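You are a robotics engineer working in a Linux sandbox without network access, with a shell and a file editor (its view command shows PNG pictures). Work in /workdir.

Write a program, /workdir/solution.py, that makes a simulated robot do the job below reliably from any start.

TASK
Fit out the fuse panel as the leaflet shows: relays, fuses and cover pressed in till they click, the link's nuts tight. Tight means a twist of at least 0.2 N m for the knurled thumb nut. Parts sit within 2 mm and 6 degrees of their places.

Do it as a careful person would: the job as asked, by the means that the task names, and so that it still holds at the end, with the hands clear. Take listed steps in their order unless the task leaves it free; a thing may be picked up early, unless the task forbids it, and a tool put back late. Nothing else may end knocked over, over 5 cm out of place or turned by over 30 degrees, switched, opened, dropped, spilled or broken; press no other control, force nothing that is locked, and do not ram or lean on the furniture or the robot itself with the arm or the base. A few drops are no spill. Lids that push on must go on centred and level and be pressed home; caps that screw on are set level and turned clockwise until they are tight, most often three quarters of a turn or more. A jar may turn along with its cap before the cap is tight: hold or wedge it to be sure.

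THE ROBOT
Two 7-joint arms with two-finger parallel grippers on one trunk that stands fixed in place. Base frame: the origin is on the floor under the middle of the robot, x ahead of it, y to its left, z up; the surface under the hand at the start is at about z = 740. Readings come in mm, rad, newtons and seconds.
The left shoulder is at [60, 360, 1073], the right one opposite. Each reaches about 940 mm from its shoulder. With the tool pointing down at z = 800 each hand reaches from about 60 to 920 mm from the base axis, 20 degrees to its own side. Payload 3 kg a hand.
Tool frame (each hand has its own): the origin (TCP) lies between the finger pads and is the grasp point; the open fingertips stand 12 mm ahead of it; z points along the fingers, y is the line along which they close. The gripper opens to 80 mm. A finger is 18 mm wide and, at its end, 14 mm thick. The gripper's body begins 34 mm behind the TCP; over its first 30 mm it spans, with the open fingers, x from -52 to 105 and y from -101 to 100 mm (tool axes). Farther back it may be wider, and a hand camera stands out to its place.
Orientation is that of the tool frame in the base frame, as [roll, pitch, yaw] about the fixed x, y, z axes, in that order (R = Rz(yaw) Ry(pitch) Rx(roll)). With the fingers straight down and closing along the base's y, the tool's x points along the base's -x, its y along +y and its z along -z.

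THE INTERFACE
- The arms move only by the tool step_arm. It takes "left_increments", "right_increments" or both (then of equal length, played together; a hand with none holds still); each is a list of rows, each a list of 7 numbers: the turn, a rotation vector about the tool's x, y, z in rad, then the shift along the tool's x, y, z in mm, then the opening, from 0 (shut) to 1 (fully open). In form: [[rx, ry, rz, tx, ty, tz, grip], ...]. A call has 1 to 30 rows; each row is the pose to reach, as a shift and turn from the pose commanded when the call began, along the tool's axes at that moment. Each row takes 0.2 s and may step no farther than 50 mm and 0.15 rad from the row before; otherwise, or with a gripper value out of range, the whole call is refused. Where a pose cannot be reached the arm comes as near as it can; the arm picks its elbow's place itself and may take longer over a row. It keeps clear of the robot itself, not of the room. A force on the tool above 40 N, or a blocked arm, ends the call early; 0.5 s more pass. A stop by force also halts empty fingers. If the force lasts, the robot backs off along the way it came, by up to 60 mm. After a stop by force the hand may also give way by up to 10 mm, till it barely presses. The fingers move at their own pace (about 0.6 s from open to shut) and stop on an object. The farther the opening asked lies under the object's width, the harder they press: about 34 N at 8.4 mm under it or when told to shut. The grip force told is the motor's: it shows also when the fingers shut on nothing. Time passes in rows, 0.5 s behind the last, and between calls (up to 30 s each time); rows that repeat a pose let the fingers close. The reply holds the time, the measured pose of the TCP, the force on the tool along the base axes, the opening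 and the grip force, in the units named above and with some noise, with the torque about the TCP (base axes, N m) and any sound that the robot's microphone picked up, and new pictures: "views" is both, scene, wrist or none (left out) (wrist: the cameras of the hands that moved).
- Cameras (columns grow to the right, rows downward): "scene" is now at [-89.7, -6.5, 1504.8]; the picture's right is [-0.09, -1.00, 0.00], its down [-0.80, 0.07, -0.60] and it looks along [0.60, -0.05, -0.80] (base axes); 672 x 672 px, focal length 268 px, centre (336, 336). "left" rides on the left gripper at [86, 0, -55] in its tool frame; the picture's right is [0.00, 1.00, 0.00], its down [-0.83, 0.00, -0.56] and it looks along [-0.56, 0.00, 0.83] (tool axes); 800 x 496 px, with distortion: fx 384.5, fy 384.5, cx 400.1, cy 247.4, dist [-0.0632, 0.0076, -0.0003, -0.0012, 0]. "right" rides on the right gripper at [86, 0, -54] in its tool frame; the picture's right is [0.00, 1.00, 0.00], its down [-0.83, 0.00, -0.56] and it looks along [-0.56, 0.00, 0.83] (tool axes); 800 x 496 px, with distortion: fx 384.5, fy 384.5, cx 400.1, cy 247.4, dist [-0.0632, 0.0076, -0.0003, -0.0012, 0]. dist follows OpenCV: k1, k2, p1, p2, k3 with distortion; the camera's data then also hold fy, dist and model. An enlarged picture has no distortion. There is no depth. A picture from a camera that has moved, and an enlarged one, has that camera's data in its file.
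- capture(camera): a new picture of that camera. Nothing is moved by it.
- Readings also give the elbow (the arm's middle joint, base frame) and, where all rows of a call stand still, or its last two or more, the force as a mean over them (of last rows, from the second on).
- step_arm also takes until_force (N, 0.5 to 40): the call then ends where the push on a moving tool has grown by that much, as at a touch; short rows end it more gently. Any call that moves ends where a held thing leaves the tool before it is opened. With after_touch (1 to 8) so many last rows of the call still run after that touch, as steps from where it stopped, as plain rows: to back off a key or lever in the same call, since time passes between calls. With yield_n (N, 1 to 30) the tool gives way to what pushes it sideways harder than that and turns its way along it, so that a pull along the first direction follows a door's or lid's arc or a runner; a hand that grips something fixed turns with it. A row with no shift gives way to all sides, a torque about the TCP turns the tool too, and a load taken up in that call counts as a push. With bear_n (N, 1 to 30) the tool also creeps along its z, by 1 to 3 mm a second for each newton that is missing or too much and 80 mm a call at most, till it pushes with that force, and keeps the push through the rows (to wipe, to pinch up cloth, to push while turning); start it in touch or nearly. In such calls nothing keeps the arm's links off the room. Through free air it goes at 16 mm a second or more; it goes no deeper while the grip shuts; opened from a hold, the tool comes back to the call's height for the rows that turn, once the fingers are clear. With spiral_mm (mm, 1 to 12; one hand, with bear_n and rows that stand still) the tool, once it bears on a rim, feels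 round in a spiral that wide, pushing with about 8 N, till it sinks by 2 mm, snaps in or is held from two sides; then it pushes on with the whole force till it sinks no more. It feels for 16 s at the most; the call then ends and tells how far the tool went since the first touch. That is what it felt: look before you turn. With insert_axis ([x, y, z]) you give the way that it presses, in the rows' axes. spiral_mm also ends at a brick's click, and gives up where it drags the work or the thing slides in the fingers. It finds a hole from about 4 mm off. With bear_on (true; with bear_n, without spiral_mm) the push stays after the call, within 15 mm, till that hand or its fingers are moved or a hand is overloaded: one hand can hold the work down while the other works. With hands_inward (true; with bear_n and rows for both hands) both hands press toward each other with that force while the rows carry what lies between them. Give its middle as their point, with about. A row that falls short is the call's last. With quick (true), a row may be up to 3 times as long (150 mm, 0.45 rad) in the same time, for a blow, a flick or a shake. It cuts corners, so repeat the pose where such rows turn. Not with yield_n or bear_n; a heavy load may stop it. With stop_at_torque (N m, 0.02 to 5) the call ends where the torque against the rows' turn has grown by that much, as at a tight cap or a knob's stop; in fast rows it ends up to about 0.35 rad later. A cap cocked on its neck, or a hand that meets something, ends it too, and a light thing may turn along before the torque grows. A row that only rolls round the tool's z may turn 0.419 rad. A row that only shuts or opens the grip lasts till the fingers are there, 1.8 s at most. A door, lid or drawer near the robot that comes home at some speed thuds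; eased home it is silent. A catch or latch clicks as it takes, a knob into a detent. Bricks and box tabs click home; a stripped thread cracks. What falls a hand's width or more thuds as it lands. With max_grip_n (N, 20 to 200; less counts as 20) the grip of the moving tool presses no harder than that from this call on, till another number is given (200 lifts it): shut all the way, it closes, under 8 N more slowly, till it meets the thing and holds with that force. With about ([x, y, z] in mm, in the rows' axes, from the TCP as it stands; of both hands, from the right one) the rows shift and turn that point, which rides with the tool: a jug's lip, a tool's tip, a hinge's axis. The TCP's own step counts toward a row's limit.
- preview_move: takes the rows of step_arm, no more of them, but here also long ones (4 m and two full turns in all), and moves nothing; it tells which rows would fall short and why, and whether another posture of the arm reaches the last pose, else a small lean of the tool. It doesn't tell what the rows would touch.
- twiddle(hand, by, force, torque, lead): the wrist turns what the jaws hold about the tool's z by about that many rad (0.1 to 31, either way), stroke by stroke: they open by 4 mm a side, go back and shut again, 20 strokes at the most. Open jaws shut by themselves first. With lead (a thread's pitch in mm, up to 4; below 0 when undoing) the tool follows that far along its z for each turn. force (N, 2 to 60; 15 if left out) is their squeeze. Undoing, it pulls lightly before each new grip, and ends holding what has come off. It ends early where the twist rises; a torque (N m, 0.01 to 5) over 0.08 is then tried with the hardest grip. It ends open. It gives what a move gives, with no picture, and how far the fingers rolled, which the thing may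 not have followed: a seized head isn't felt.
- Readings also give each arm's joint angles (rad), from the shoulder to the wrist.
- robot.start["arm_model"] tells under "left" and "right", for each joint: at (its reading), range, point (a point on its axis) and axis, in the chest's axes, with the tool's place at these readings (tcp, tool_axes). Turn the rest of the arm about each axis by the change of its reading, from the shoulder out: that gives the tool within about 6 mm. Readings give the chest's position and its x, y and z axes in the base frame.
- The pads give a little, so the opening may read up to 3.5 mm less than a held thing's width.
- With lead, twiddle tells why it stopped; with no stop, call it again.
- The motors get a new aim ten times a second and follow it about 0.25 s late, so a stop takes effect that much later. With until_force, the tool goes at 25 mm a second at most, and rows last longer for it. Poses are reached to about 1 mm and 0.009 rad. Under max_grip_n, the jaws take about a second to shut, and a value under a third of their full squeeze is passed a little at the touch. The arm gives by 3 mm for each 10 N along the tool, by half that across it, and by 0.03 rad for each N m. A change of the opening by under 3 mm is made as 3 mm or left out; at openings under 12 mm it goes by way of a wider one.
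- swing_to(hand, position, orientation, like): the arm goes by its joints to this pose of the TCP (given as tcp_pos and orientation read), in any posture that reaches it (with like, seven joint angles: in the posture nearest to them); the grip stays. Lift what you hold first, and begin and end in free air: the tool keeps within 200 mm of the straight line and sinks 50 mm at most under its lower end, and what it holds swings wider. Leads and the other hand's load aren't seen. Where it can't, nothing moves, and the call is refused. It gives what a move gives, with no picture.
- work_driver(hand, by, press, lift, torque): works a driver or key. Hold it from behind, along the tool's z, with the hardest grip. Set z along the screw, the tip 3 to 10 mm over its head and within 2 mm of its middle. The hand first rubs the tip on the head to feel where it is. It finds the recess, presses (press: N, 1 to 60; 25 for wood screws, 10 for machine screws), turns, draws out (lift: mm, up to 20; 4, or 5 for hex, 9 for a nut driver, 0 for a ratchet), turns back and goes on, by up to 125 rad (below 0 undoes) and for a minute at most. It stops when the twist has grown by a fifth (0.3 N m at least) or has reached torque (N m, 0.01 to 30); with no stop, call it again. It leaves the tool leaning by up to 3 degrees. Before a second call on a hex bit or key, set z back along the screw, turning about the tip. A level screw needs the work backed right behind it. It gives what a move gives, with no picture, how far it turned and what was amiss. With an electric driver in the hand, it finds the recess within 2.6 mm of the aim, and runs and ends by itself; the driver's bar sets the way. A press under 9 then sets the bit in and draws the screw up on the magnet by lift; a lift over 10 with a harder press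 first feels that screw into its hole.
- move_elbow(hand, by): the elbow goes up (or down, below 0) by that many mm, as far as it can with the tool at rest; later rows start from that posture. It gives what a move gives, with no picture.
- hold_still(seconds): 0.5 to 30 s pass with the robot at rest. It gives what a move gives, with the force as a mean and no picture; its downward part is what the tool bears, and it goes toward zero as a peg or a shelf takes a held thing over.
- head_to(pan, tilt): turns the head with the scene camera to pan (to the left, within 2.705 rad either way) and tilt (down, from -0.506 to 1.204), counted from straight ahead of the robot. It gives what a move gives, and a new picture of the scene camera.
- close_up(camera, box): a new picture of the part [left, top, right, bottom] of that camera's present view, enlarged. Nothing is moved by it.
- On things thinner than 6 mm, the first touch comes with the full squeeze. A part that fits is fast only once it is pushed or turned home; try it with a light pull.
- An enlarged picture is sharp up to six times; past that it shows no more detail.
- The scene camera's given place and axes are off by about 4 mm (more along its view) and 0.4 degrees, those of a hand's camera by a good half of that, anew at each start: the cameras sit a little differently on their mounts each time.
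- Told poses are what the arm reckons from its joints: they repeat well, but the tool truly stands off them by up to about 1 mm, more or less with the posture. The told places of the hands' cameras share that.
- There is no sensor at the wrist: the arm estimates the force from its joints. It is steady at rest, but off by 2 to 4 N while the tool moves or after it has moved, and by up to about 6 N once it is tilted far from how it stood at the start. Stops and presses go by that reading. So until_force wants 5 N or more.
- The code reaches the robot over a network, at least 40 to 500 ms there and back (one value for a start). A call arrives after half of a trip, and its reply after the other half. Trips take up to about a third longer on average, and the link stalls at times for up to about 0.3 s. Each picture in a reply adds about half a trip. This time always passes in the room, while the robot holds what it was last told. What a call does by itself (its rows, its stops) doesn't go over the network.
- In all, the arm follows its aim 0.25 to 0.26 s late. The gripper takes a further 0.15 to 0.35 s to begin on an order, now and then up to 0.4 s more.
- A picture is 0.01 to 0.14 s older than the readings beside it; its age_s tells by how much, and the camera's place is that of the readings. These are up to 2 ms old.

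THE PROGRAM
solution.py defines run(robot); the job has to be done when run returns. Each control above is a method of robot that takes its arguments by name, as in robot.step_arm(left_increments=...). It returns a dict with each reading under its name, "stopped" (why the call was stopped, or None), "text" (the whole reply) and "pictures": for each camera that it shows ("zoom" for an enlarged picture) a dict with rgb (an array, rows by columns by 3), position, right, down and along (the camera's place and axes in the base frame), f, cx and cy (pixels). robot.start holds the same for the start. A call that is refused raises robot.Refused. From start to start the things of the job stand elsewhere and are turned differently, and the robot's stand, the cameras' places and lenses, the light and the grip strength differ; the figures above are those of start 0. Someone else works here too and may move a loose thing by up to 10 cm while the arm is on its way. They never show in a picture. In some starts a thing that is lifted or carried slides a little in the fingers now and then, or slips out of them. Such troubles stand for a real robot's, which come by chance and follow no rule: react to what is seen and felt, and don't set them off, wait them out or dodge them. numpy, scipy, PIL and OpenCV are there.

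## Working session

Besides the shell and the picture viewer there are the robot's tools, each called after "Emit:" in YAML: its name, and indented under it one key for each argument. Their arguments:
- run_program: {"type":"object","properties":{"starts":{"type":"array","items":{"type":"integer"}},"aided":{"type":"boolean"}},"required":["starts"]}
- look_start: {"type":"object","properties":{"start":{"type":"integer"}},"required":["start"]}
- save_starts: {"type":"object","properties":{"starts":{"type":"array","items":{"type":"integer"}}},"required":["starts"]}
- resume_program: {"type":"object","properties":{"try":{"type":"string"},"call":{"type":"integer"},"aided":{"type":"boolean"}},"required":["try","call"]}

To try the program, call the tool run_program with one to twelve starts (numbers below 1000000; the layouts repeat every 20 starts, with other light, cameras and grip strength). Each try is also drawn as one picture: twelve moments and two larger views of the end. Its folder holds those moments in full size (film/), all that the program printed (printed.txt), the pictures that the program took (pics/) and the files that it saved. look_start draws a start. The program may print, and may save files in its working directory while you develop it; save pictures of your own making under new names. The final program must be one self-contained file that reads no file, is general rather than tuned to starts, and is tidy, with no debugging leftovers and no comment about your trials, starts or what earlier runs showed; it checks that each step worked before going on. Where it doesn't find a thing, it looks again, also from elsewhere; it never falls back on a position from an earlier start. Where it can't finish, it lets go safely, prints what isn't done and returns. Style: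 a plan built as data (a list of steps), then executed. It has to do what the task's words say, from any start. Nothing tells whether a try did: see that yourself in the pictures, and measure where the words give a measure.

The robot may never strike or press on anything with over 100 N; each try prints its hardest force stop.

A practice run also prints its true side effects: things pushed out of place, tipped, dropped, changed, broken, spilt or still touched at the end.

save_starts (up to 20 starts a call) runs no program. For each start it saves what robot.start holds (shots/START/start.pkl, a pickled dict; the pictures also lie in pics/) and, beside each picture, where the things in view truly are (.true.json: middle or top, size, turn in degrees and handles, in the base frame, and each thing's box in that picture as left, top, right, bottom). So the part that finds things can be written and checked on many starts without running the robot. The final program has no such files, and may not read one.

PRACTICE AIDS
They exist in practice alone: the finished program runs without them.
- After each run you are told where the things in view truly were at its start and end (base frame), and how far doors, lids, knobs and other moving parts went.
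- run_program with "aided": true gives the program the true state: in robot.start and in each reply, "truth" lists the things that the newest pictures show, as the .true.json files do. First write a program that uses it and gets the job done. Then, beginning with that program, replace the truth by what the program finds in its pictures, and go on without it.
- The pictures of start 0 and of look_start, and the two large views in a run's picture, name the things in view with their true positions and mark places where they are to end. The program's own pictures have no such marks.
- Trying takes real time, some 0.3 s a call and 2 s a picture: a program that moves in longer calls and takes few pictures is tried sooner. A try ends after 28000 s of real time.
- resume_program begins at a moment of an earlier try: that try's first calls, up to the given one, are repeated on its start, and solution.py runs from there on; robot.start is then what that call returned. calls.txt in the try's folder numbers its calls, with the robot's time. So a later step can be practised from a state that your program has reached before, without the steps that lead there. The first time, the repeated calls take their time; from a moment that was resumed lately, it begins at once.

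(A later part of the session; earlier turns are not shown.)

```bash
cd /workdir && cat src/d_chain.py src/e_arms.py src/f_kinds.py
```

```text
# ---------------------------------------------------------------- the arms' geometry

HAND_BODY = Boxes.spanning(
    [(-20, 20), (-104, 103), (-112, -34)],
    [(-52, -28), (-32, 32), (-83, -45)],
    [(-45, 45), (-45, 45), (-170, -110)],
    [(15, 72), (-72, 72), (-152, -110)],
    [(30, 82), (-7, 7), (-98, -70)],
) + Boxes(shift(93, 0, -66) @ turn(-0.594 * Y), (13.5, 14, 13.5))
FINGERTIP = 12.0


def finger(stroke=0.0):
    """A pad and its slanting shank, in a frame on the pad's face; wider by the stroke that they make."""
    shank = Boxes(shift(0, 14.5 + stroke / 2, -19) @ turn(0.46 * X), (10.5, 6.5 + stroke / 2, 16))
    return Boxes.spanning([(-8.8, 8.8), (0, 14.6 + stroke), (-5.5, FINGERTIP)]) + shank


def fingers(opening, stroke=0.0):
    one = finger(stroke).at(shift(y=opening / 2))
    return one + one.at(HALF_TURN)


def hand_boxes(opening, stroke=0.0):
    return fingers(opening, stroke) + HAND_BODY


class Chain:
    """One arm's kinematics, and balls that enclose its links."""

    def __init__(self, model, chest):
        self.zero = np.array(model['at'])
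        self.low, self.high = np.array(model['range']).T
        self.points = apply(chest, model['point'])
        self.axes = unit(np.array(model['axis']) @ chest[:3, :3].T)
        self.tool = chest @ pose(np.array(model['tool_axes']).T, model['tcp'])
        shoulder, _, upper, elbow, wrist, _, flange = self.points
        a = self.axes * np.sign(self.axes[0, 2])
        back = -a[4] * np.sign(a[4] @ (wrist - elbow))
        up = -self.tool[:3, 2]
        balls = [(1, (shoulder + upper) / 2, 70), (2, upper, 62), (2, elbow + 55 * a[3], 62),
                 (3, elbow - 55 * a[3], 62), (3, wrist + 325 * back, 62), (4, wrist + 260 * back, 62),
                 (4, wrist + 200 * back + 20 * a[5], 62), (4, wrist + 140 * back + 70 * a[5], 42),
                 (4, wrist + 70 * back + 85 * a[5], 42), (4, wrist + 78 * a[5], 58), (4, wrist + 25 * a[5], 58),
                 (5, wrist - 5 * a[5], 54), (5, self.tool[:3, 3] + 240 * up, 54), (5, self.tool[:3, 3] + 190 * up, 54)]
        self.ball_link, self.ball_centre, self.ball_radius = map(np.array, zip(*balls))
        self.shoulder, self.wrist = shoulder, apply(inverse(self.tool), wrist)
        stretched = np.where(np.arange(7) == 3, 0.62, self.zero)
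        self.span = length(apply(self.links(stretched)[0, 4], wrist) - shoulder)

    def spare_reach(self, tools):
        """By how much the arm is longer than these tool poses need."""
        shoulder = apply(inverse(tools), self.shoulder[None])[..., 0, :]
        return self.span - np.hypot(length(shoulder[..., :2]) - length(self.wrist[:2]), shoulder[..., 2] - self.wrist[2])

    def links(self, q):
        """How each link has moved from the model's posture: (n, 7, 4, 4)."""
        q = np.atleast_2d(q)
        r = Rotation.from_rotvec(((q - self.zero)[..., None] * self.axes).reshape(-1, 3))
        r = r.as_matrix().reshape(len(q), 7, 3, 3)
        out = pose(r, self.points - (r @ self.points[..., None])[..., 0])
        for k in range(1, 7):
            out[:, k] = out[:, k - 1] @ out[:, k]
        return out

    def tools(self, q):
        return self.links(q)[:, 6] @ self.tool

    def balls(self, q):
        moved = self.links(q)[:, self.ball_link]
        return (moved[..., :3, :3] @ self.ball_centre[..., None])[..., 0] + moved[..., :3, 3]

    def slack(self, q):
        """How far a posture is from the joints' limits and from the stretched arm."""
        return np.minimum(np.minimum(q - self.low, self.high - q).min(-1), q[..., 3] - 0.5)

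    def solve(self, targets, seeds, swivel=None, rounds=30):
        """Postures near the seeds that reach the targets, and which of them do.

        With swivel, the elbow leans that far to the left of the upright plane through the arm.
        """
        q = np.array(seeds, float)
        for _ in range(rounds):
            links = self.links(q)
            tool = links[:, 6] @ self.tool
            axes = (links[..., :3, :3] @ self.axes[..., None])[..., 0]
            points = (links[..., :3, :3] @ self.points[..., None])[..., 0] + links[..., :3, 3]
            error = np.c_[(targets[:, :3, 3] - tool[:, :3, 3]) / 300, rotation_vector(targets @ inverse(tool))]
            rates = np.concatenate([np.cross(axes, tool[:, None, :3, 3] - points) / 300, axes], axis=2)
            miss = np.linalg.norm(error, axis=1)
            if miss.max() < 2e-4:
                break
            if swivel is not None:
                line = unit(points[:, 4] - points[:, 0])
                left = unit(np.cross(Z, line))
                normal = left * np.cos(swivel)[:, None] - np.cross(line, left) * np.sin(swivel)[:, None]
                upper = np.cross(axes[:, 3], normal)
                error = np.c_[error, 0.4 * (upper * line).sum(1)]
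                about = (axes * line[:, None]).sum(2) * (np.arange(7) < 3)
                rates = np.concatenate([rates, 0.4 * about[..., None]], axis=2)
            damping = (1e-4 + 0.05 * miss ** 2)[:, None, None] * np.eye(error.shape[1])
            step = (rates @ np.linalg.solve(np.swapaxes(rates, 1, 2) @ rates + damping, error[..., None]))[..., 0]
            q += step * np.minimum(1, 0.5 / (np.abs(step).max(1, keepdims=True) + 1e-9))
            q[:, 3] = np.maximum(q[:, 3], 0.5)
        middle = (self.low + self.high) / 2
        return (q - middle + PI) % (2 * PI) - PI + middle, miss < 3e-3

    def postures(self, targets, swivels=(0.0, 0.35, -0.35, 0.75, -0.75)):
        """For each target, one posture for each swivel: (targets, swivels, 7), and which are usable."""
        targets = np.repeat(np.reshape(targets, (-1, 4, 4)), len(swivels), axis=0)
        out = targets[:, :3, 3] - 200 * targets[:, :3, 2] - self.points[0]
        seeds = np.tile([0.0, 0.4, 0.0, 1.8, 0.0, 1.1, 0.0], (len(targets), 1))
        seeds[:, 0] = np.arctan2(out[:, 1], out[:, 0]) * np.sign(self.axes[0, 2])
        links = self.links(seeds)
        axis = links[:, 6, :3, :3] @ self.axes[6]
        have, want = (links[:, 6] @ self.tool)[:, :3, 1], targets[:, :3, 1]
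        seeds[:, 6] = np.arctan2((np.cross(have, want) * axis).sum(1), (have * want).sum(1))
        q, reached = self.solve(targets, seeds, np.tile(swivels, len(targets) // len(swivels)))
        usable = reached & (self.slack(q) > 0.1)
        return q.reshape(-1, len(swivels), 7), usable.reshape(-1, len(swivels))


# ---------------------------------------------------------------- moving the arms

class Setback(Exception):
    """Something did not work out; the step is taken up again from what is seen then."""


STAND = Boxes.spanning([(-350, 190), (-520, 520), (0, 745)], [(-140, -40), (-50, 50), (745, 1560)])
UNSEEN_BENCH = Boxes.spanning([(250, 1500), (-900, 900), (0, 850)])
UNSEEN_WALL = Boxes.spanning([(-900, 1500), (-400, 0), (0, 2000)])
UNSEEN_LEAFLET = Boxes.spanning([(135, 360), (-330, 290), (0, 10)]) + Boxes(
    shift(135, -20) @ turn(0.47 * Y) @ shift(40, 0, 150), (40, 310, 150))
SHUT, WIDE = 0.0, 80.0
BARRED = 100.0
STANDOFF = 45.0


def backed(tool, by):
    return tool @ shift(z=-by)


def seat_error(pictures, mount, opening):
    """How far a hand's camera sits from where it is said to, by pictures of the fingers."""
    told = pictures[0].told
    for picture in pictures:
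        picture.told, picture.robot_boxes = told, Boxes()
    offsets = itertools.product(np.arange(-7.5, 8, 2.5), np.arange(-7.5, 8, 2.5), np.arange(-12, 13, 3))
    guesses, marks = [told @ shift(*offset) @ inverse(mount) for offset in offsets], finger_marks(opening)
    rough = fit(marks, guesses, pictures, windows=(2, 1.5, 1), freedom=(3, 3, 3, 1e-4, 1e-4, 1e-4), slop=0.01)
    best = fit(marks, [one.pose for one in rough[:12]], pictures, windows=FINE,
               freedom=(3, 3, 3, 0.002, 0.002, 0.002), slop=0.01)[0]
    if best.support < 0.7:
        raise Setback('a hand camera does not make out its fingers')
    return inverse(mount) @ inverse(best.pose) @ told


class Camera:
    """One of the three cameras."""

    def __init__(self, cell, name):
        data = cell.robot.start['pictures'][name]
        self.cell, self.name, self.lens = cell, name, Lens()
        self.f, self.centre = data['f'], np.array([data['cx'], data['cy']])
        self.size = np.array(data['rgb'].shape[1::-1])
        self.barrel = data['dist'][0] if 'dist' in data else 0.0
        self.first_pose = told_pose(data)

    def pose(self):
        return self.first_pose

    def close_up(self, points):
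        """An enlarged picture that just takes in these points."""
        slant = project(self.pose(), 1.0, 0.0, points)[0].clip(-1.5, 1.5)
        pixels = self.centre + self.f * slant * (1 + self.barrel * (slant ** 2).sum(1, keepdims=True))
        low, high = pixels.min(0).clip(0, self.size), pixels.max(0).clip(0, self.size)
        half = self.size / 2 * np.clip(((high - low) / self.size).max(), 1 / 6, 0.96)
        middle = np.clip((low + high) / 2, half + 1, self.size - half - 1)
        box = np.r_[middle - half, middle + half].round().astype(int).tolist()
        data = self.cell.robot.close_up(camera=self.name, box=box)['pictures']['zoom']
        return Picture(data, self.lens, self.cell.robot_boxes(self))

    def picture_of(self, centre, radius, height=20.0):
        """A close-up of a round patch of about that height."""
        angles = np.arange(8) * PI / 4
        return self.close_up(centre + np.c_[radius * np.cos(angles), radius * np.sin(angles), [height, -height] * 4])


class HandCamera(Camera):
    def __init__(self, arm):
        super().__init__(arm.cell, arm.name)
        self.arm = arm
        self.mount = inverse(arm.tool) @ self.first_pose

    def pose(self):
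        return self.arm.tool @ self.mount

    def tool_in(self, picture):
        return picture.told @ inverse(self.mount)

    def calibrate(self):
        """Learn how the camera really sits, from where it sees the open fingers."""
        arm = self.arm
        pictures = [self.picture_of(apply(arm.tool, (0, side * (arm.gap / 2 + 6), 0)), 20, 13) for side in (1, -1)]
        self.lens.error = seat_error(pictures, self.mount, arm.gap)


class Arm:
    """One arm: its readings, what it holds, and moves that keep clear of everything known."""

    def __init__(self, cell, name):
        start = cell.robot.start
        self.cell, self.name, self.side = cell, name, 1 if name == 'left' else -1
        self.chain = Chain(start['arm_model'][name], pose(np.transpose(start['chest axes']), start['chest position']))
        self.read(start)
        self.opening = self.gap
        self.camera = HandCamera(self)
        self.load = self.grip = self.other = None
        self.parking = shift(420, 335 * self.side, 1030) @ pointing_down()

    def read(self, reply):
        orientation = Rotation.from_euler('xyz', reply[f'{self.name}_orientation']).as_matrix()
        self.tool = pose(orientation, reply[f'{self.name}_tcp_pos'])
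        self.joints = np.array(reply[f'{self.name}_joint angles'])
        self.gap, self.force = reply[f'{self.name}_finger_gap'], np.array(reply[f'{self.name}_ft_force'])

    def boxes(self):
        """The hand and its load, in the tool frame."""
        load = self.load.kind.shape.solid.at(inverse(self.grip)) if self.load else Boxes()
        return hand_boxes(self.gap) + load

    def link_clearance(self, joints, with_other=True):
        """For each posture, how far the links keep from the room, the leaflet and the other arm."""
        balls, radius = self.chain.balls(joints), self.chain.ball_radius
        big = self.cell.furniture()
        if with_other:
            big += self.other.boxes().at(self.other.tool)
        clear = (big.distance(balls) - radius).min(1)
        if with_other:
            theirs = self.other.chain.balls(self.other.joints)[0]
            clear = np.minimum(clear, ball_gaps(balls, theirs, radius))
        return clear

    def clearance(self, joints):
        """For each posture, how far the whole arm and its load keep from everything."""
        tools, other = self.chain.tools(joints), self.other
        things = self.cell.obstacles() + other.boxes().at(other.tool)
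        hand = self.boxes()
        theirs = apply(inverse(tools), other.chain.balls(other.joints)[0])
        return np.min([hand.gaps(things, tools, far=25).min(1), self.link_clearance(joints),
                       (hand.distance(theirs) - other.chain.ball_radius).min(1)], axis=0)

    def postures(self, targets, with_other=False):
        """The best posture for each target, and its cost: low for an easy one with room to spare."""
        joints, usable = self.chain.postures(targets, SWIVELS)
        clear = self.link_clearance(joints.reshape(-1, 7), with_other).reshape(usable.shape)
        cost = (0.3 * np.abs(SWIVELS) + ramp(clear, 60, 0) ** 2 * 2 + ramp(self.chain.slack(joints), 0.45, 0.1) ** 2
                + BARRED * (~usable | (clear < 10)))
        best = np.arange(len(cost)), cost.argmin(1)
        return joints[best], cost[best]

    def way_is_clear(self, a, b):
        clear = self.clearance(np.linspace(a, b, 3 + int(np.abs(a - b).max() / 0.05)))
        return clear.min() > max(1.0, min(20.0, 0.8 * clear[0], 0.8 * clear[-1]))

    def ways_to(self, goal):
        """Series of postures that end at the goal, the shortest first."""
        ends = np.array([self.joints, goal] * 2)
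        tools = self.chain.tools(ends)
        middle = blend(pose(position=tools[0, :3, 3]), pose(position=tools[1, :3, 3]), 0.5)[:3, 3]
        aims = np.array([raised(tools[0], 70), raised(tools[1], 70), backed(tools[2], 110), backed(tools[3], 110)])
        beside, reached = self.chain.solve(aims, ends)
        reached &= self.chain.slack(beside) > 0.05
        homes, cost = self.postures([shift(0.5 * middle[0] + 210, 0.5 * middle[1] + 100 * self.side, 1000)
                                     @ pointing_down(yaw) for yaw in (0, 1.5, -1.5)] + [self.parking], True)
        stages = [beside[::2][reached[::2]], homes[cost < BARRED], beside[1::2][reached[1::2]]]
        ways = [[self.joints] + [q for q in chosen if q is not None] + [goal]
                for chosen in itertools.product(*([None, *stage] for stage in stages))]
        return sorted(ways, key=lambda way: np.linalg.norm(np.diff(way, axis=0), axis=1).sum() + 0.3 * len(way))

    def swing(self, target, joints, tries=2):
        orientation = Rotation.from_matrix(target[:3, :3]).as_euler('xyz')
        try:
            reply = self.cell.call('swing_to', hand=self.name, position=target[:3, 3].tolist(),
                                   orientation=orientation.tolist(), like=joints.tolist())
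        except self.cell.robot.Refused as refusal:
            if not tries:
                raise Setback(f'the {self.name} arm cannot swing there: {refusal}')
            halfway = (self.joints + joints) / 2
            self.swing(self.chain.tools(halfway)[0], halfway, tries - 1)
            return self.swing(target, joints, tries - 1)
        if reply['stopped']:
            raise Setback(f'the {self.name} arm was stopped: {reply["stopped"]}')

    def travel(self, target, joints=None):
        """Go through free air to the target."""
        if joints is None:
            (joints,), (cost,) = self.postures([target], True)
            if cost >= BARRED:
                raise Setback(f'the {self.name} arm has no posture for its next pose')
        checked = {}
        for way in self.ways_to(joints):
            for a, b in zip(way, way[1:]):
                key = a.tobytes() + b.tobytes()
                if key not in checked:
                    checked[key] = self.way_is_clear(a, b)
                if not checked[key]:
                    break
            else:
                for between in way[1:-1]:
                    self.swing(self.chain.tools(between)[0], between)
                return self.swing(target, joints)
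        raise Setback(f'the {self.name} arm finds no clear way')

    def park(self):
        if apart(self.tool, self.parking)[0] > 10:
            self.travel(self.parking)

    def play(self, sixes, **options):
        """Run rows, given as shifts and turns of the tool from its present aim."""
        rows = [[*map(float, six[3:]), *map(float, six[:3]), float(self.opening / WIDE)] for six in sixes]
        return self.cell.call('step_arm', **{f'{self.name}_increments': rows}, **options)

    def glide(self, target, step=25.0, **options):
        """Go straight to the target; True unless something ended the move early."""
        distance, angle = apart(self.tool, target)
        count = int(np.clip(np.ceil(max(distance / step, angle / 0.1)), 1, 30))
        whole = as_six(inverse(self.tool) @ target)
        return not self.play([whole * (k + 1) / count for k in range(count)], **options)['stopped']

    def settle(self, target, within=0.6, tries=3):
        """Correct the small miss that a move leaves."""
        for _ in range(tries):
            miss = target[:3, 3] - self.tool[:3, 3]
            if np.linalg.norm(miss) < within:
                return
            self.glide(shift(*0.7 * miss) @ self.tool)

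    def set_fingers(self, opening):
        self.opening = float(np.clip(opening, SHUT, WIDE))
        self.play([np.zeros(6)])

    def bear(self, force, way, rows=8, circle=0.0):
        """Push along `way` with this force; go round in a circle meanwhile, or else give way sideways."""
        axis = self.tool[:3, :3].T @ way
        if not circle:
            return self.play(np.zeros((rows, 6)), bear_n=force, yield_n=2, insert_axis=axis.tolist())
        across = unit(np.cross(axis, Y))
        angles = np.linspace(0, 3 * PI, rows - 1)[:, None]
        ring = circle * (np.cos(angles) * across + np.sin(angles) * np.cross(axis, across))
        return self.play(np.r_[np.c_[ring, 0 * ring], np.zeros((1, 6))], bear_n=force, insert_axis=axis.tolist())

    def viewpoints(self, centre, distance):
        """Tool poses from which the camera sees the point, with postures and costs."""
        tools = []
        for yaw, (tilt, slant), more in itertools.product(np.arange(12) * PI / 6, VIEW_ANGLES, (1.0, 1.35, 2.0)):
            sight = distance * more * np.array([-np.sin(slant), 0, np.cos(slant)])
            tool = pointing_down(yaw, tilt)
            tools.append(shift(*(centre - apply(tool, self.camera.mount[:3, 3] + sight))) @ tool)
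        tools = np.array(tools)
        joints, cost = self.postures(tools, True)
        eyes, things = apply(tools, self.camera.mount[None, :3, 3])[:, 0], self.cell.obstacles()
        cost += 2.5 * (np.linalg.norm(eyes - centre, axis=1) / distance - 1)
        cost += BARRED * (self.boxes().gaps(things, tools).min(1) < 22)
        cost += 3.0 * np.array([things.hide(centre[None] + 8 * Z, eye)[0] for eye in eyes])
        return tools, joints, cost, unit(eyes - centre)


def ball_gaps(balls, theirs, radius):
    gaps = np.linalg.norm(balls[..., :, None, :] - theirs[..., None, :, :], axis=-1) - radius[:, None] - radius
    return gaps.min((-1, -2))


SWIVELS = (0.0, 0.35, -0.35, 0.75, -0.75)
VIEW_ANGLES = ((0.0, 0.45), (-0.3, 0.5))  # the tool's tilt, and the angle of the line of sight to the tool's axis


# ---------------------------------------------------------------- the kinds of part

class Handle:
    """Two opposite faces by which a part can be held. In its frame y is the closing line and z points down."""

    def __init__(self, axis, width, face, centre=(0, 0, 0), cost=0.0, overlaps=(), avoid=Boxes(), grit=1.0):
        down = Y if axis is Z else -Z
        self.frame = pose(np.c_[np.cross(axis, down), axis, down], centre)
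        self.width, self.face, self.cost, self.overlaps, self.avoid = width, face, cost, overlaps, avoid
        self.round = face[0] == 0
        xs, zs = ((np.arange(n) + 0.5 - n / 2) * 2 * half / n for half in face for n in [int(half) + 1])
        self.sides = [apply(self.frame, list(itertools.product(xs, [y], zs)))
                      for y in ((0,) if self.round else (width / 2, -width / 2))]
        self.weight = grit * max(2 * face[0], 1) * 2 * face[1] / len(self.sides[0])

    def contact(self, grips):
        """How many mm2 of the faces lie well on the pads, for tool poses in the part's frame."""
        areas = []
        for side in self.sides:
            x, _, z = np.moveaxis(apply(inverse(grips), side), -1, 0)
            areas.append((ramp(np.abs(x), 9, 7) * ramp(z, FINGERTIP, FINGERTIP - 2) * ramp(z, -5, -3)).sum(-1))
        return self.weight * np.min(areas, axis=0)

    def from_above(self, tilts):
        """Grips on the top of the part."""
        return np.array([self.frame @ shift(z=-self.face[1]) @ turn(tilt * Y) @ shift(z=overlap - FINGERTIP) @ way
                         for tilt in tilts for overlap in self.overlaps for way in (np.eye(4), HALF_TURN)])


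class Kind:
    """One kind of part: how it looks and lies, how it is held, and how it goes into its seat."""

    def __init__(self, name, shape, body, attitudes, lookalikes, handles, rests, twins, tilts, hover, entered):
        self.name, self.shape = name, shape
        self.body = np.array(body)  # half the size of the coloured body
        self.attitudes, self.lookalikes = attitudes, lookalikes  # where recognition starts, and what it may confuse
        self.handles = handles
        self.rests = rests  # which of its directions may point up when it is put down; the first is the best
        self.twins = turns(np.arange(twins) * 2 * PI / twins, Z)  # turns that leave it as it is
        self.tilts = tilts  # how the hand may lean while fitting it
        self.hover = hover  # height over its seat at which it is just clear of the panel
        self.entered = entered  # height over its seat under which it is surely in its opening


TIPPED = [(0.5, 1, 0), (-0.5, 1, 0), (0, 1, 0.5), (0, 1, -0.5)]
LEANS = (0, 0.25, -0.25, 0.5, -0.5)
FUSE_KIND = Kind(
    'fuse', FUSE, (14.55, 4.45, 10.8), attitudes([X, Y, Z, (0, 1, 1.3), (1.3, 1, 0)] + TIPPED, 8, PI), CUBE_TURNS,
    handles=[Handle(X, 29.1, (4.45, 10.8), overlaps=(7.5, 10, 12.5), grit=1.3), Handle(Y, 8.9, (14.55, 10.8), cost=0.3),
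             Handle(Z, 34.3, (7, 0.4), (0, 0, -6.35), cost=1.5, grit=5.5)],
    rests=(Y, -Y), twins=2, tilts=LEANS, hover=24, entered=9.5)
RELAY_KIND = Kind(
    'relay', RELAY, (12, 14, 13.5), attitudes([X, Y, Z, (1, 1, 1)] + TIPPED, 8, PI), CUBE_TURNS,
    handles=[Handle(Y, 28, (12, 13.5), overlaps=(8, 12, 16)), Handle(X, 24, (14, 13.5), overlaps=(8, 12, 16)),
             Handle(Z, 38, (7, 7), (0, 0, -5.5), cost=1.2, grit=0.4)],
    rests=(Z, X, -X, Y, -Y), twins=2, tilts=LEANS, hover=21, entered=3.8)
NUT_KIND = Kind(
    'thumb nut', NUT, (9, 9, 5),
    attitudes([Z, -Z], 4) + attitudes([X, (1, 0, 0.6), (1, 0, -0.6), (1, 0, 2), (1, 0, -2)], 12), [turn(PI * X)],
    handles=[Handle(X, 25.6, (0, 5), overlaps=(8,), grit=14),
             Handle(X, 14, (0, 6), (0, 0, -11), cost=0.2, avoid=NUT.solid[:6], grit=12),
             Handle(Z, 22, (5, 5), (0, 0, -6), cost=1.0)],
    rests=(Z, -Z), twins=12, tilts=(0,), hover=12, entered=7)
LINK_KIND = Kind(
    'battery link', LINK, (6.9, 9.4, 5), attitudes([Z, -Z, Y, (0.25, 0, 1), (-0.25, 0, 1)], 18, PI),
    [turn(k * PI / 2 * X) for k in range(4)],
    handles=[Handle(Y, 18.9, (6.9, 6.5), (0, 0, -1.5), overlaps=(7, 10)),
             Handle(X, 13.8, (9.4, 5), cost=0.6, overlaps=(7.5,), avoid=LINK.solid[:1]),
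             Handle(Y, 18, (38, 1.5), (0, 0, -6.5), cost=1.5, grit=1.5)],
    rests=(Z,), twins=2, tilts=LEANS, hover=15, entered=6)
COVER_KIND = Kind(
    'cover', COVER, (22.2, 75, 14.6), [], [],
    handles=[Handle(X, 44.4, (14, 14.6), overlaps=(10, 16)), Handle(X, 44.4, (60, 14.6), cost=2.0),
             Handle(Z, 29.2, (20, 60), cost=2.0)],
    rests=(Z, X, -X), twins=1, tilts=LEANS, hover=29, entered=6.5)


class Part:
    """A part: where it lies (None in a hand or when that is not known), and its seat in the panel once fitted."""

    def __init__(self, kind, colour):
        self.kind, self.colour = kind, colour
        self.pose = self.seat = self.last_seen = None
        self.mishaps = []

    def __str__(self):
        return f'{self.colour} {self.kind.name}'

    def solid(self):
        return self.kind.shape.solid.at(self.pose)

    def lose(self, where):
        self.pose, self.seat, self.last_seen, self.mishaps = None, None, where, []
```

```bash
cd /workdir && cat src/g_cell.py src/h_grasp.py
```

```text
# ---------------------------------------------------------------- the workplace

SPOT = Boxes.spanning([(-8, 8), (-8, 8), (-1, 1)])
PLAIN_FIRST = ('green', 'yellow', 'orange', 'red', 'blue', 'black', 'grey', 'clear')
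RECOGNISED = 0.55
ON_BENCH = (30, 30, 1.5, 1e-4, 1e-4, 1)


def total(groups):
    return sum(groups, Boxes())


def rims(shape):
    """Thin boxes along the four sides of a plate."""
    x, y, z = shape.solid.halves[0]
    return Boxes([shift(x, 0, z), shift(-x, 0, z), shift(0, y, z), shift(0, -y, z)], [(0, y, z)] * 2 + [(x, 0, z)] * 2)


class Cell:
    """The robot, the bench and everything on it."""

    def __init__(self, robot, parts):
        self.robot, self.parts = robot, parts
        self.arms = self.left, self.right = Arm(self, 'left'), Arm(self, 'right')
        self.left.other, self.right.other = self.right, self.left
        self.scene = Camera(self, 'scene')
        self.bench = self.panel = self.rack = self.board = self.leaflet = None

    def call(self, control, **arguments):
        reply = getattr(self.robot, control)(**arguments)
        for arm in self.arms:
            arm.read(reply)
        return reply

    def robot_boxes(self, camera):
        return total((fingers(arm.gap) if camera is arm.camera else arm.boxes()).at(arm.tool) for arm in self.arms)

    def furniture(self):
        """The big things; where one has not been seen yet, all the room that it may take."""
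        if self.bench is None:
            arm = self.right
            outmost = min(arm.boxes().at(arm.tool).corners()[:, 1].min(),
                          (arm.chain.balls(arm.joints)[0, :, 1] - arm.chain.ball_radius).min())
            return STAND + UNSEEN_BENCH + UNSEEN_WALL.at(shift(y=min(-530, outmost - 10)))
        leaflet = UNSEEN_LEAFLET.at(self.bench) if self.leaflet is None else LEAFLET.solid.at(self.leaflet)
        return STAND + (BENCH + ROOM).at(self.bench) + leaflet

    def fixtures(self):
        return [(shape, p) for shape, p in ((PANEL, self.panel), (RACK, self.rack), (BOARD, self.board))
                if p is not None]

    def placed(self, but=None):
        """The parts whose places are known, apart from those in the hands."""
        return [part for part in self.parts if part.pose is not None and part is not but]

    def obstacles(self, but=None):
        return (self.furniture() + total(shape.solid.at(p) for shape, p in self.fixtures())
                + total(part.solid() for part in self.placed(but)))

    def screens(self, but=None):
        return (total(shape.opaque.at(p) for shape, p in self.fixtures())
                + total(part.kind.shape.opaque.at(part.pose) for part in self.placed(but)))

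    def ground(self):
        return BENCH.at(self.bench) + total(shape.solid[:1].at(p) for shape, p in self.fixtures())

    def set_panel(self, p):
        self.panel = p
        for part in self.parts:
            if part.seat is not None:
                part.pose = p @ part.seat

    # ---- finding the fixtures

    def spot_panel(self, pictures):
        """The panel's rough place, by its black blocks in the scene camera's picture."""
        (score, p), = places(patches(pictures, 'black'), PANEL.solid[1:7], shift(z=BENCH_HEIGHT),
                             ((300, 1000), (-500, 300)), (17,), yaws=np.arange(-12, 13) * 0.04, count=1, rim=22)
        if score < 0.3:
            raise Setback('the panel is not in sight')
        self.bench = raised(p, -17)

    def find_fixture(self, shape, colour, patch, height, pictures, near, reach, swing):
        """Fit a flat thing that lies within `reach` mm and `swing` rad of a pose."""
        area = [(-reach - half, reach + half) for half in shape.solid.halves[0, :2]]
        found = places(patches(pictures, colour), patch, near, area, (height,), np.arange(-swing, swing, 0.03), count=2)
        guesses = [raised(p, -height) @ shift(x, y) for _, p in found for x in (-4, 0, 4) for y in (-4, 0, 4)]
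        best = fit(shape, guesses, pictures, self.screens_for(shape), colour, freedom=ON_BENCH)[0]
        if best.support < 0.35:
            raise Setback('the panel or one of the boards is not made out')
        return best.pose

    def screens_for(self, shape):
        return total(part.kind.shape.opaque.at(part.pose) for part in self.placed())

    def find_panel(self, pictures):
        near = self.bench if self.panel is None else self.panel
        self.set_panel(self.find_fixture(PANEL, 'black', PANEL.solid[1:7], 20, pictures, near, 60, 0.2))

    def find_board(self, shape, side, pictures):
        return self.find_fixture(shape, 'wood', shape.solid[:1], 6, pictures, self.bench @ shift(-20, 255 * side), 90, 0.4)

    def find_leaflet(self, pictures):
        """First its lower edge, then its ends."""
        flat = dict(freedom=FLAT, slop=1.5)
        guesses = [self.bench @ shift(x, -30) @ turn(yaw * Z)
                   for x in range(120, 200, 6) for yaw in np.arange(-5, 6) * 0.03]
        fits = fit(LEAFLET, guesses, pictures, windows=(4, 3, 2, 1), **flat)
        guesses = [one.pose @ shift(y=y) for one in distinct(fits, 2) for y in range(-130, 131, 5)]
        self.leaflet = fit(LEAFLET, guesses, pictures, windows=(3, 2, 1, 0.7), **flat)[0].pose

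    # ---- finding the parts

    def accounted_for(self):
        """The things that could be taken for a part, as far as they are known."""
        fixed = total((shape.solid[1:] + rims(shape)).at(p) for shape, p in self.fixtures())
        parts = total(part.solid() for part in self.placed())
        return (fixed + parts).grown(1.5) + LEAFLET.solid.at(self.leaflet).grown(6)

    def pick_out(self, wanted, pictures, area):
        """Give as many of the wanted parts as these pictures show in an area of the bench their poses."""
        for colour in PLAIN_FIRST:
            missing = [part for part in wanted if part.colour == colour and part.pose is None]
            if missing and colour == 'clear':
                self.pick_out_cover(missing[0], pictures, area)
            elif missing:
                self.pick_out_colour(missing, pictures, area)

    def pick_out_colour(self, missing, pictures, area):
        colour = missing[0].colour
        kinds = list({part.kind.name: part.kind for part in self.parts if part.colour == colour}.values())
        views = patches(pictures, colour, self.accounted_for(), outlined=colour in ('black', 'grey'))
        for score, spot in places(views, SPOT, self.bench, area, (6, 14, 22, 30), count=len(missing) + 6, rim=30):
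            showing = [picture for picture in pictures if picture.shows(spot[:3, 3])]
            taken = total(part.solid() for part in self.placed()).distance(spot[:3, 3]) < 2
            if score < 0.12 or all(part.pose is not None for part in missing):
                return
            if taken or len(showing) < 2:
                continue
            centre, screens = centre_of([view for view in views if view.picture in showing], spot[:3, 3], 20), self.screens()
            fits = {kind: recognise(kind, colour, centre, showing, screens, self.ground()) for kind in kinds}
            kind = max(kinds, key=lambda kind: fits[kind].support)
            p = fits[kind].pose
            free = self.obstacles().distance(p[:3, 3]) > 0
            share = colour_share(kind, colour, p, showing, screens)
            DEBUG(colour, kind.name, round(float(score), 2), p[:3, 3], round(fits[kind].support, 2), round(share, 2), free)
            if fits[kind].support > RECOGNISED and share > 0.25 and free:
                for part in [part for part in missing if part.kind is kind and part.pose is None][:1]:
                    part.pose = self.rested(kind, p)

    def rested(self, kind, p):
        """The pose, let down or lifted onto the ground if it is close to that."""
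        above = height_over(self.ground(), kind.shape, p)
        return raised(p, -above) if above < 1.5 else p

    def pick_out_cover(self, cover, pictures, area):
        known, screens = self.accounted_for() + PANEL.solid[:1].at(self.panel), self.screens()
        fits = []
        for lying, (half_x, half_z) in ((np.eye(4), COVER_KIND.body[::2]), (turn(PI / 2 * Y), COVER_KIND.body[::-2])):
            found = lid_places(pictures, half_x, 75, self.bench, area, 2 * half_z + 3, known)
            guesses = [p @ shift(x, y, z - half_z) @ turn(tilt * X) @ lying for _, p in found
                       for z, tilt in ((-3, 0), (3, 0), (0, 0.04), (0, -0.04))
                       for x, y in ((0, 0), (3, 0), (-3, 0), (0, 4), (0, -4))]
            fits += fit(COVER, guesses, pictures, screens, windows=COARSE[2:])
            best = max(fits, key=lambda one: one.evidence)
            if best.support > 0.45:
                break
        DEBUG('cover', round(best.support, 2), [label_share(best.pose @ way, pictures) for way in (np.eye(4), HALF_TURN)])
        if best.support > 0.4:
            p = max((best.pose, best.pose @ HALF_TURN), key=lambda p: label_share(p, pictures))
            cover.pose = self.rested(cover.kind, p)


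def label_share(cover, pictures):
    """How yellow the place of the cover's label is, in the picture that shows it best."""
    points = apply(cover, np.array(list(itertools.product([-22.2], np.linspace(-22, 22, 23), np.linspace(-4, 6, 6)))))
    shares = []
    for picture in pictures:
        pixels = picture.project(points)[0]
        if unit(picture.pose[:3, 3] - points.mean(0)) @ cover[:3, 0] < -0.25 and picture.inside(pixels).mean() > 0.6:
            shares.append((sample(picture.likeness('yellow'), pixels) * picture.inside(pixels)).mean())
    return max(shares, default=0.08)


def DEBUG(*a):
    pass


# ---------------------------------------------------------------- choosing grips

# Every choice is the one of least cost. A cost of BARRED or more rules a choice out.
Grasp = namedtuple('Grasp', 'cost arm part handle genes tool opening joints')
RELEASE = 3.5  # how far each finger opens to let go
TAKING = 5.0  # how far each finger of the hand that takes a part over keeps from it
HANDOVER_COST, DETOUR_COST, LONG_DETOUR_COST = 1.5, 4.0, 7.0


def penalty(value, good, least, weight=1.0):
    """Nothing for a good value, more and more toward the least that will do, and BARRED under that."""
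    short = (good - value) / (good - least)
    return weight * np.maximum(short, 0) ** 2 + BARRED * (short > 1)


def tilt_of(tools):
    return np.arccos(np.clip(-tools[..., 2, 2], -1, 1))


def lowered(boxes):
    """Touching something from above does little harm, so the fingers may come closer that way."""
    return boxes.at(shift(z=-1.5))


class Errand:
    """What it costs to bring a part to its seat from any grip on it."""

    def __init__(self, cell, kind, seat):
        self.cell, self.kind = cell, kind
        self.seats = cell.panel @ seat @ kind.twins
        self.things = lowered(cell.obstacles().near(self.seats[0, :3, 3], 300))
        self.finals = {arm: self.final_grips(arm) for arm in cell.arms}

    def fitting(self, arm, handle, grips):
        """The cost of fitting the part with each grip, for each of the seat's twins."""
        cost = np.full((len(grips), len(self.seats)), 2.0 * BARRED)
        tilt = tilt_of(grips)
        grip_cost = (penalty(-tilt, 0, -max(self.kind.tilts) - 0.09, 1.5) + penalty(handle.contact(grips), 130, 45, 1.5)
                     + handle.cost)
        if handle.round:
            grip_cost += penalty(-np.abs(inverse(grips)[:, 0, 3]), 0, -1.3)
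        possible = np.nonzero((grip_cost < BARRED) & bool(handle.overlaps))[0]
        if len(possible):
            tools = (self.seats[None] @ grips[possible, None]).reshape(-1, 4, 4)
            gap = hand_boxes(handle.width, RELEASE).gaps(self.things, tools, far=5).min(1)
            reach = np.minimum(*(arm.chain.spare_reach(raised(tools, z)) for z in (0, 50)))
            cost[possible] = grip_cost[possible, None] + (penalty(gap, 4, 1) + penalty(reach, 30, 0, 1.5)).reshape(
                len(possible), -1)
        return cost

    def best_seat(self, arm, handle, grip):
        """The cost of fitting the part with this grip, the twin to use, and the arm's posture there."""
        joints, cost = arm.postures(self.seats @ grip)
        cost += self.fitting(arm, handle, grip[None])[0]
        return cost.min(), cost.argmin(), joints[cost.argmin()]

    def final_grips(self, arm):
        """The grips from above: (cost of fitting the part, handle, grip), the cheapest first."""
        found = []
        for handle in self.kind.handles:
            if handle.overlaps:
                grips = handle.from_above(self.kind.tilts)
                if handle.round:
                    grips = self.kind.twins[:, None] @ grips[:1]
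                grips = grips.reshape(-1, 4, 4)
                cost = self.fitting(arm, handle, grips)
                within = cost < BARRED
                if within.any():
                    cost[within] += arm.postures((self.seats[None] @ grips[:, None])[within])[1]
                found += [(value, handle, grip) for value, grip in zip(cost.min(1), grips)]
        return sorted(found, key=lambda final: final[0])

    def handover(self, handle, grips, final, backs=(0,)):
        """The cost of taking the part with a final grip from a hand that holds it with these grips."""
        _, theirs, grip = final
        taker = hand_boxes(theirs.width, TAKING).at(grip)
        giver = hand_boxes(handle.width, RELEASE)
        pairs = [(back, 0) for back in backs] + [(0, back) for back in backs[1:]]
        gap = np.min([giver.gaps(taker.at(grip @ shift(z=-b) @ inverse(grip)), backed(grips, a), far=5).min(1)
                      for a, b in pairs], axis=0)
        angle = np.arccos(np.clip(grips[:, :3, 2] @ grip[:3, 2], -1, 1))
        return HANDOVER_COST + penalty(gap, 5, 1.5, 1.5) + penalty(angle, 1.4, 0.95) + 0.3 * ramp(angle, 2.3, PI)

    def takeovers(self, arm):
        """The final grips worth offering to this arm, each with what remains to be paid after it."""
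        able = [final for final in self.finals[arm] if final[0] < BARRED]
        if able or not np.array_equal(self.kind.rests[0], Z):
            return able[:24]
        return [(DETOUR_COST, handle, grip) for _, handle, grip in self.finals[arm] if tilt_of(grip) < 0.3][:12]

    def onward(self, arm, handle, grips):
        """The cost of the rest of the way, once the part is held with these grips."""
        cost = np.minimum(self.fitting(arm, handle, grips).min(1), LONG_DETOUR_COST)
        if np.array_equal(self.kind.rests[0], Z):
            foot = self.kind.shape.solid.corners()[:, 2].min()
            above = apply(grips, hand_boxes(handle.width, RELEASE).corners())[..., 2].min(1) - foot
            cost = np.minimum(cost, DETOUR_COST + penalty(above, 8, 1) + tilt_of(grips))
        for final in self.takeovers(arm.other):
            open_to = cost > final[0] + HANDOVER_COST
            if open_to.any():
                cost[open_to] = np.minimum(cost[open_to], final[0] + self.handover(handle, grips[open_to], final))
        return cost


class GraspSearch:
    """Breeds ways to pick a part up by one of its handles.

    A way's genes are: the tilt about the closing line, the shifts along the tool's x and z, the turn
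    about a round handle, which side the camera is on, two small turns and a shift away from the
    square grip, and the room between each finger and the part.
    """
    SPREAD = np.array([0.25, 2.5, 2.5, 0.3, 0, 0.07, 0.07, 0.8, 1.0])

    def __init__(self, errand, arm, part, handle):
        self.errand, self.arm, self.part, self.handle = errand, arm, part, handle
        near = errand.cell.obstacles(but=part).near(part.pose[:3, 3], 330)
        self.things = lowered(near + handle.avoid.at(part.pose))
        self.own = part.solid()

    def first_genes(self, count):
        size = max(self.handle.face)
        genes = DICE.uniform([-PI, -size - 4, -size - 12, -PI, 0, 0, 0, 0, 2],
                             [PI, size + 4, size + 2, PI, 2, 0, 0, 0, 7], (count, 9))
        genes[:, 3] *= self.handle.round
        genes[:, 4] = genes[:, 4] // 1
        genes[:, 5:7] = DICE.normal(0, 0.15, (count, 2)) * (DICE.random((count, 1)) < 0.4)
        return genes

    def offspring(self, parents, count, scale):
        genes = parents[DICE.integers(len(parents), size=count)]
        genes = genes + DICE.normal(size=genes.shape) * self.SPREAD * scale * (DICE.random(genes.shape) < 0.5)
        genes[:, 5:8] *= DICE.random((count, 3)) > 0.15
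        genes[:, 3] *= self.handle.round
        genes[:, 8] = genes[:, 8].clip(1.5, 8)
        return np.r_[parents, genes]

    def poses(self, genes):
        """The square grips in the part's frame, and the poses that the tool really takes."""
        tilt, x, z, spin, flip, lean, twist, y, _ = genes.T
        grips = turns(spin, Z) @ self.handle.frame @ turns(tilt, Y) @ shift(x, 0, z) @ turns(flip * PI, Z)
        return grips, self.part.pose @ grips @ shift(0, y, 6) @ turns(lean, X) @ turns(twist, Z) @ shift(z=-6)

    def room(self, tools, openings):
        """How far the hand keeps from other things on its way in, and the open fingers from the part."""
        pads = [tools @ way @ shift(y=y / 2) for way in (np.eye(4), HALF_TURN) for y in (openings, self.handle.width)]
        one = finger()
        gaps = [one.gaps(self.things, p, far=5) for p in pads]
        gaps += [one[:1].gaps(self.things, backed(p, 15), far=5) for p in pads[::2]]
        gaps += [HAND_BODY.gaps(self.things + self.own, backed(tools, by), far=8) - 3 for by in (0, STANDOFF)]
        return np.hstack(gaps).min(1), np.hstack([one.gaps(self.own, p, far=5) for p in pads[::2]]).min(1)

    def rank(self, genes, keep):
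        """The best of these genes with their costs and postures; the dearer tests are run on the better ones only."""
        arm, handle = self.arm, self.handle
        grips, tools = self.poses(genes)
        cost = (handle.cost + penalty(-tilt_of(tools), 0, -1.15, 1.5) + penalty(arm.chain.spare_reach(tools), 30, 0, 1.5)
                + penalty(handle.contact(inverse(self.part.pose) @ tools), 110, 28, 2.5)
                + penalty(-length(genes[:, 5:7]), 0, -0.45, 8) + penalty(-np.abs(genes[:, 7]), 0, -4, 3))
        for tool in self.part.mishaps:
            cost += 3 * ramp(length(rotation_vector(inverse(tool) @ tools)), 0.5, 0.1)
        chosen = np.nonzero(cost < BARRED)[0][:1500]
        if len(chosen):
            others, own = self.room(tools[chosen], handle.width + 2 * genes[chosen, 8])
            cost[chosen] += penalty(others, 4.5, 1.2, 3) + penalty(own, 4.5, 1.2, 2)
            chosen = chosen[np.argsort(cost[chosen])[:8 * keep]]
            cost[chosen] += self.errand.onward(arm, handle, grips[chosen])
            chosen = chosen[np.argsort(cost[chosen])[:2 * keep]]
            joints, strain = arm.postures(tools[chosen])
            cost[chosen] += strain
            best = np.argsort(cost[chosen])[:keep]
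            return [Grasp(cost[k], arm, self.part, handle, genes[k], tools[k], handle.width + 2 * genes[k, 8], q)
                    for k, q in zip(chosen[best], joints[best])]
        return []

    def breed(self, grasps, scales):
        for scale in scales:
            if grasps:
                grasps = self.rank(self.offspring(np.array([grasp.genes for grasp in grasps]), 400, scale), 20)
        return grasps


def best_grasp(errand, parts):
    """The cheapest way to pick up one of these parts, or None."""
    lines = []
    for part, arm in itertools.product(parts, errand.cell.arms):
        for handle in part.kind.handles:
            search = GraspSearch(errand, arm, part, handle)
            lines.append((search, search.breed(search.rank(search.first_genes(12000), 30), [1.2])))
    for count, scales in ((5, (1.0, 0.7)), (2, (0.6, 0.4, 0.25))):
        lines = sorted((line for line in lines if line[1]), key=lambda line: line[1][0].cost)[:count]
        lines = [(search, search.breed(grasps, scales)) for search, grasps in lines]
    return min((grasps[0] for _, grasps in lines if grasps[0].cost < BARRED), key=lambda grasp: grasp.cost, default=None)
```

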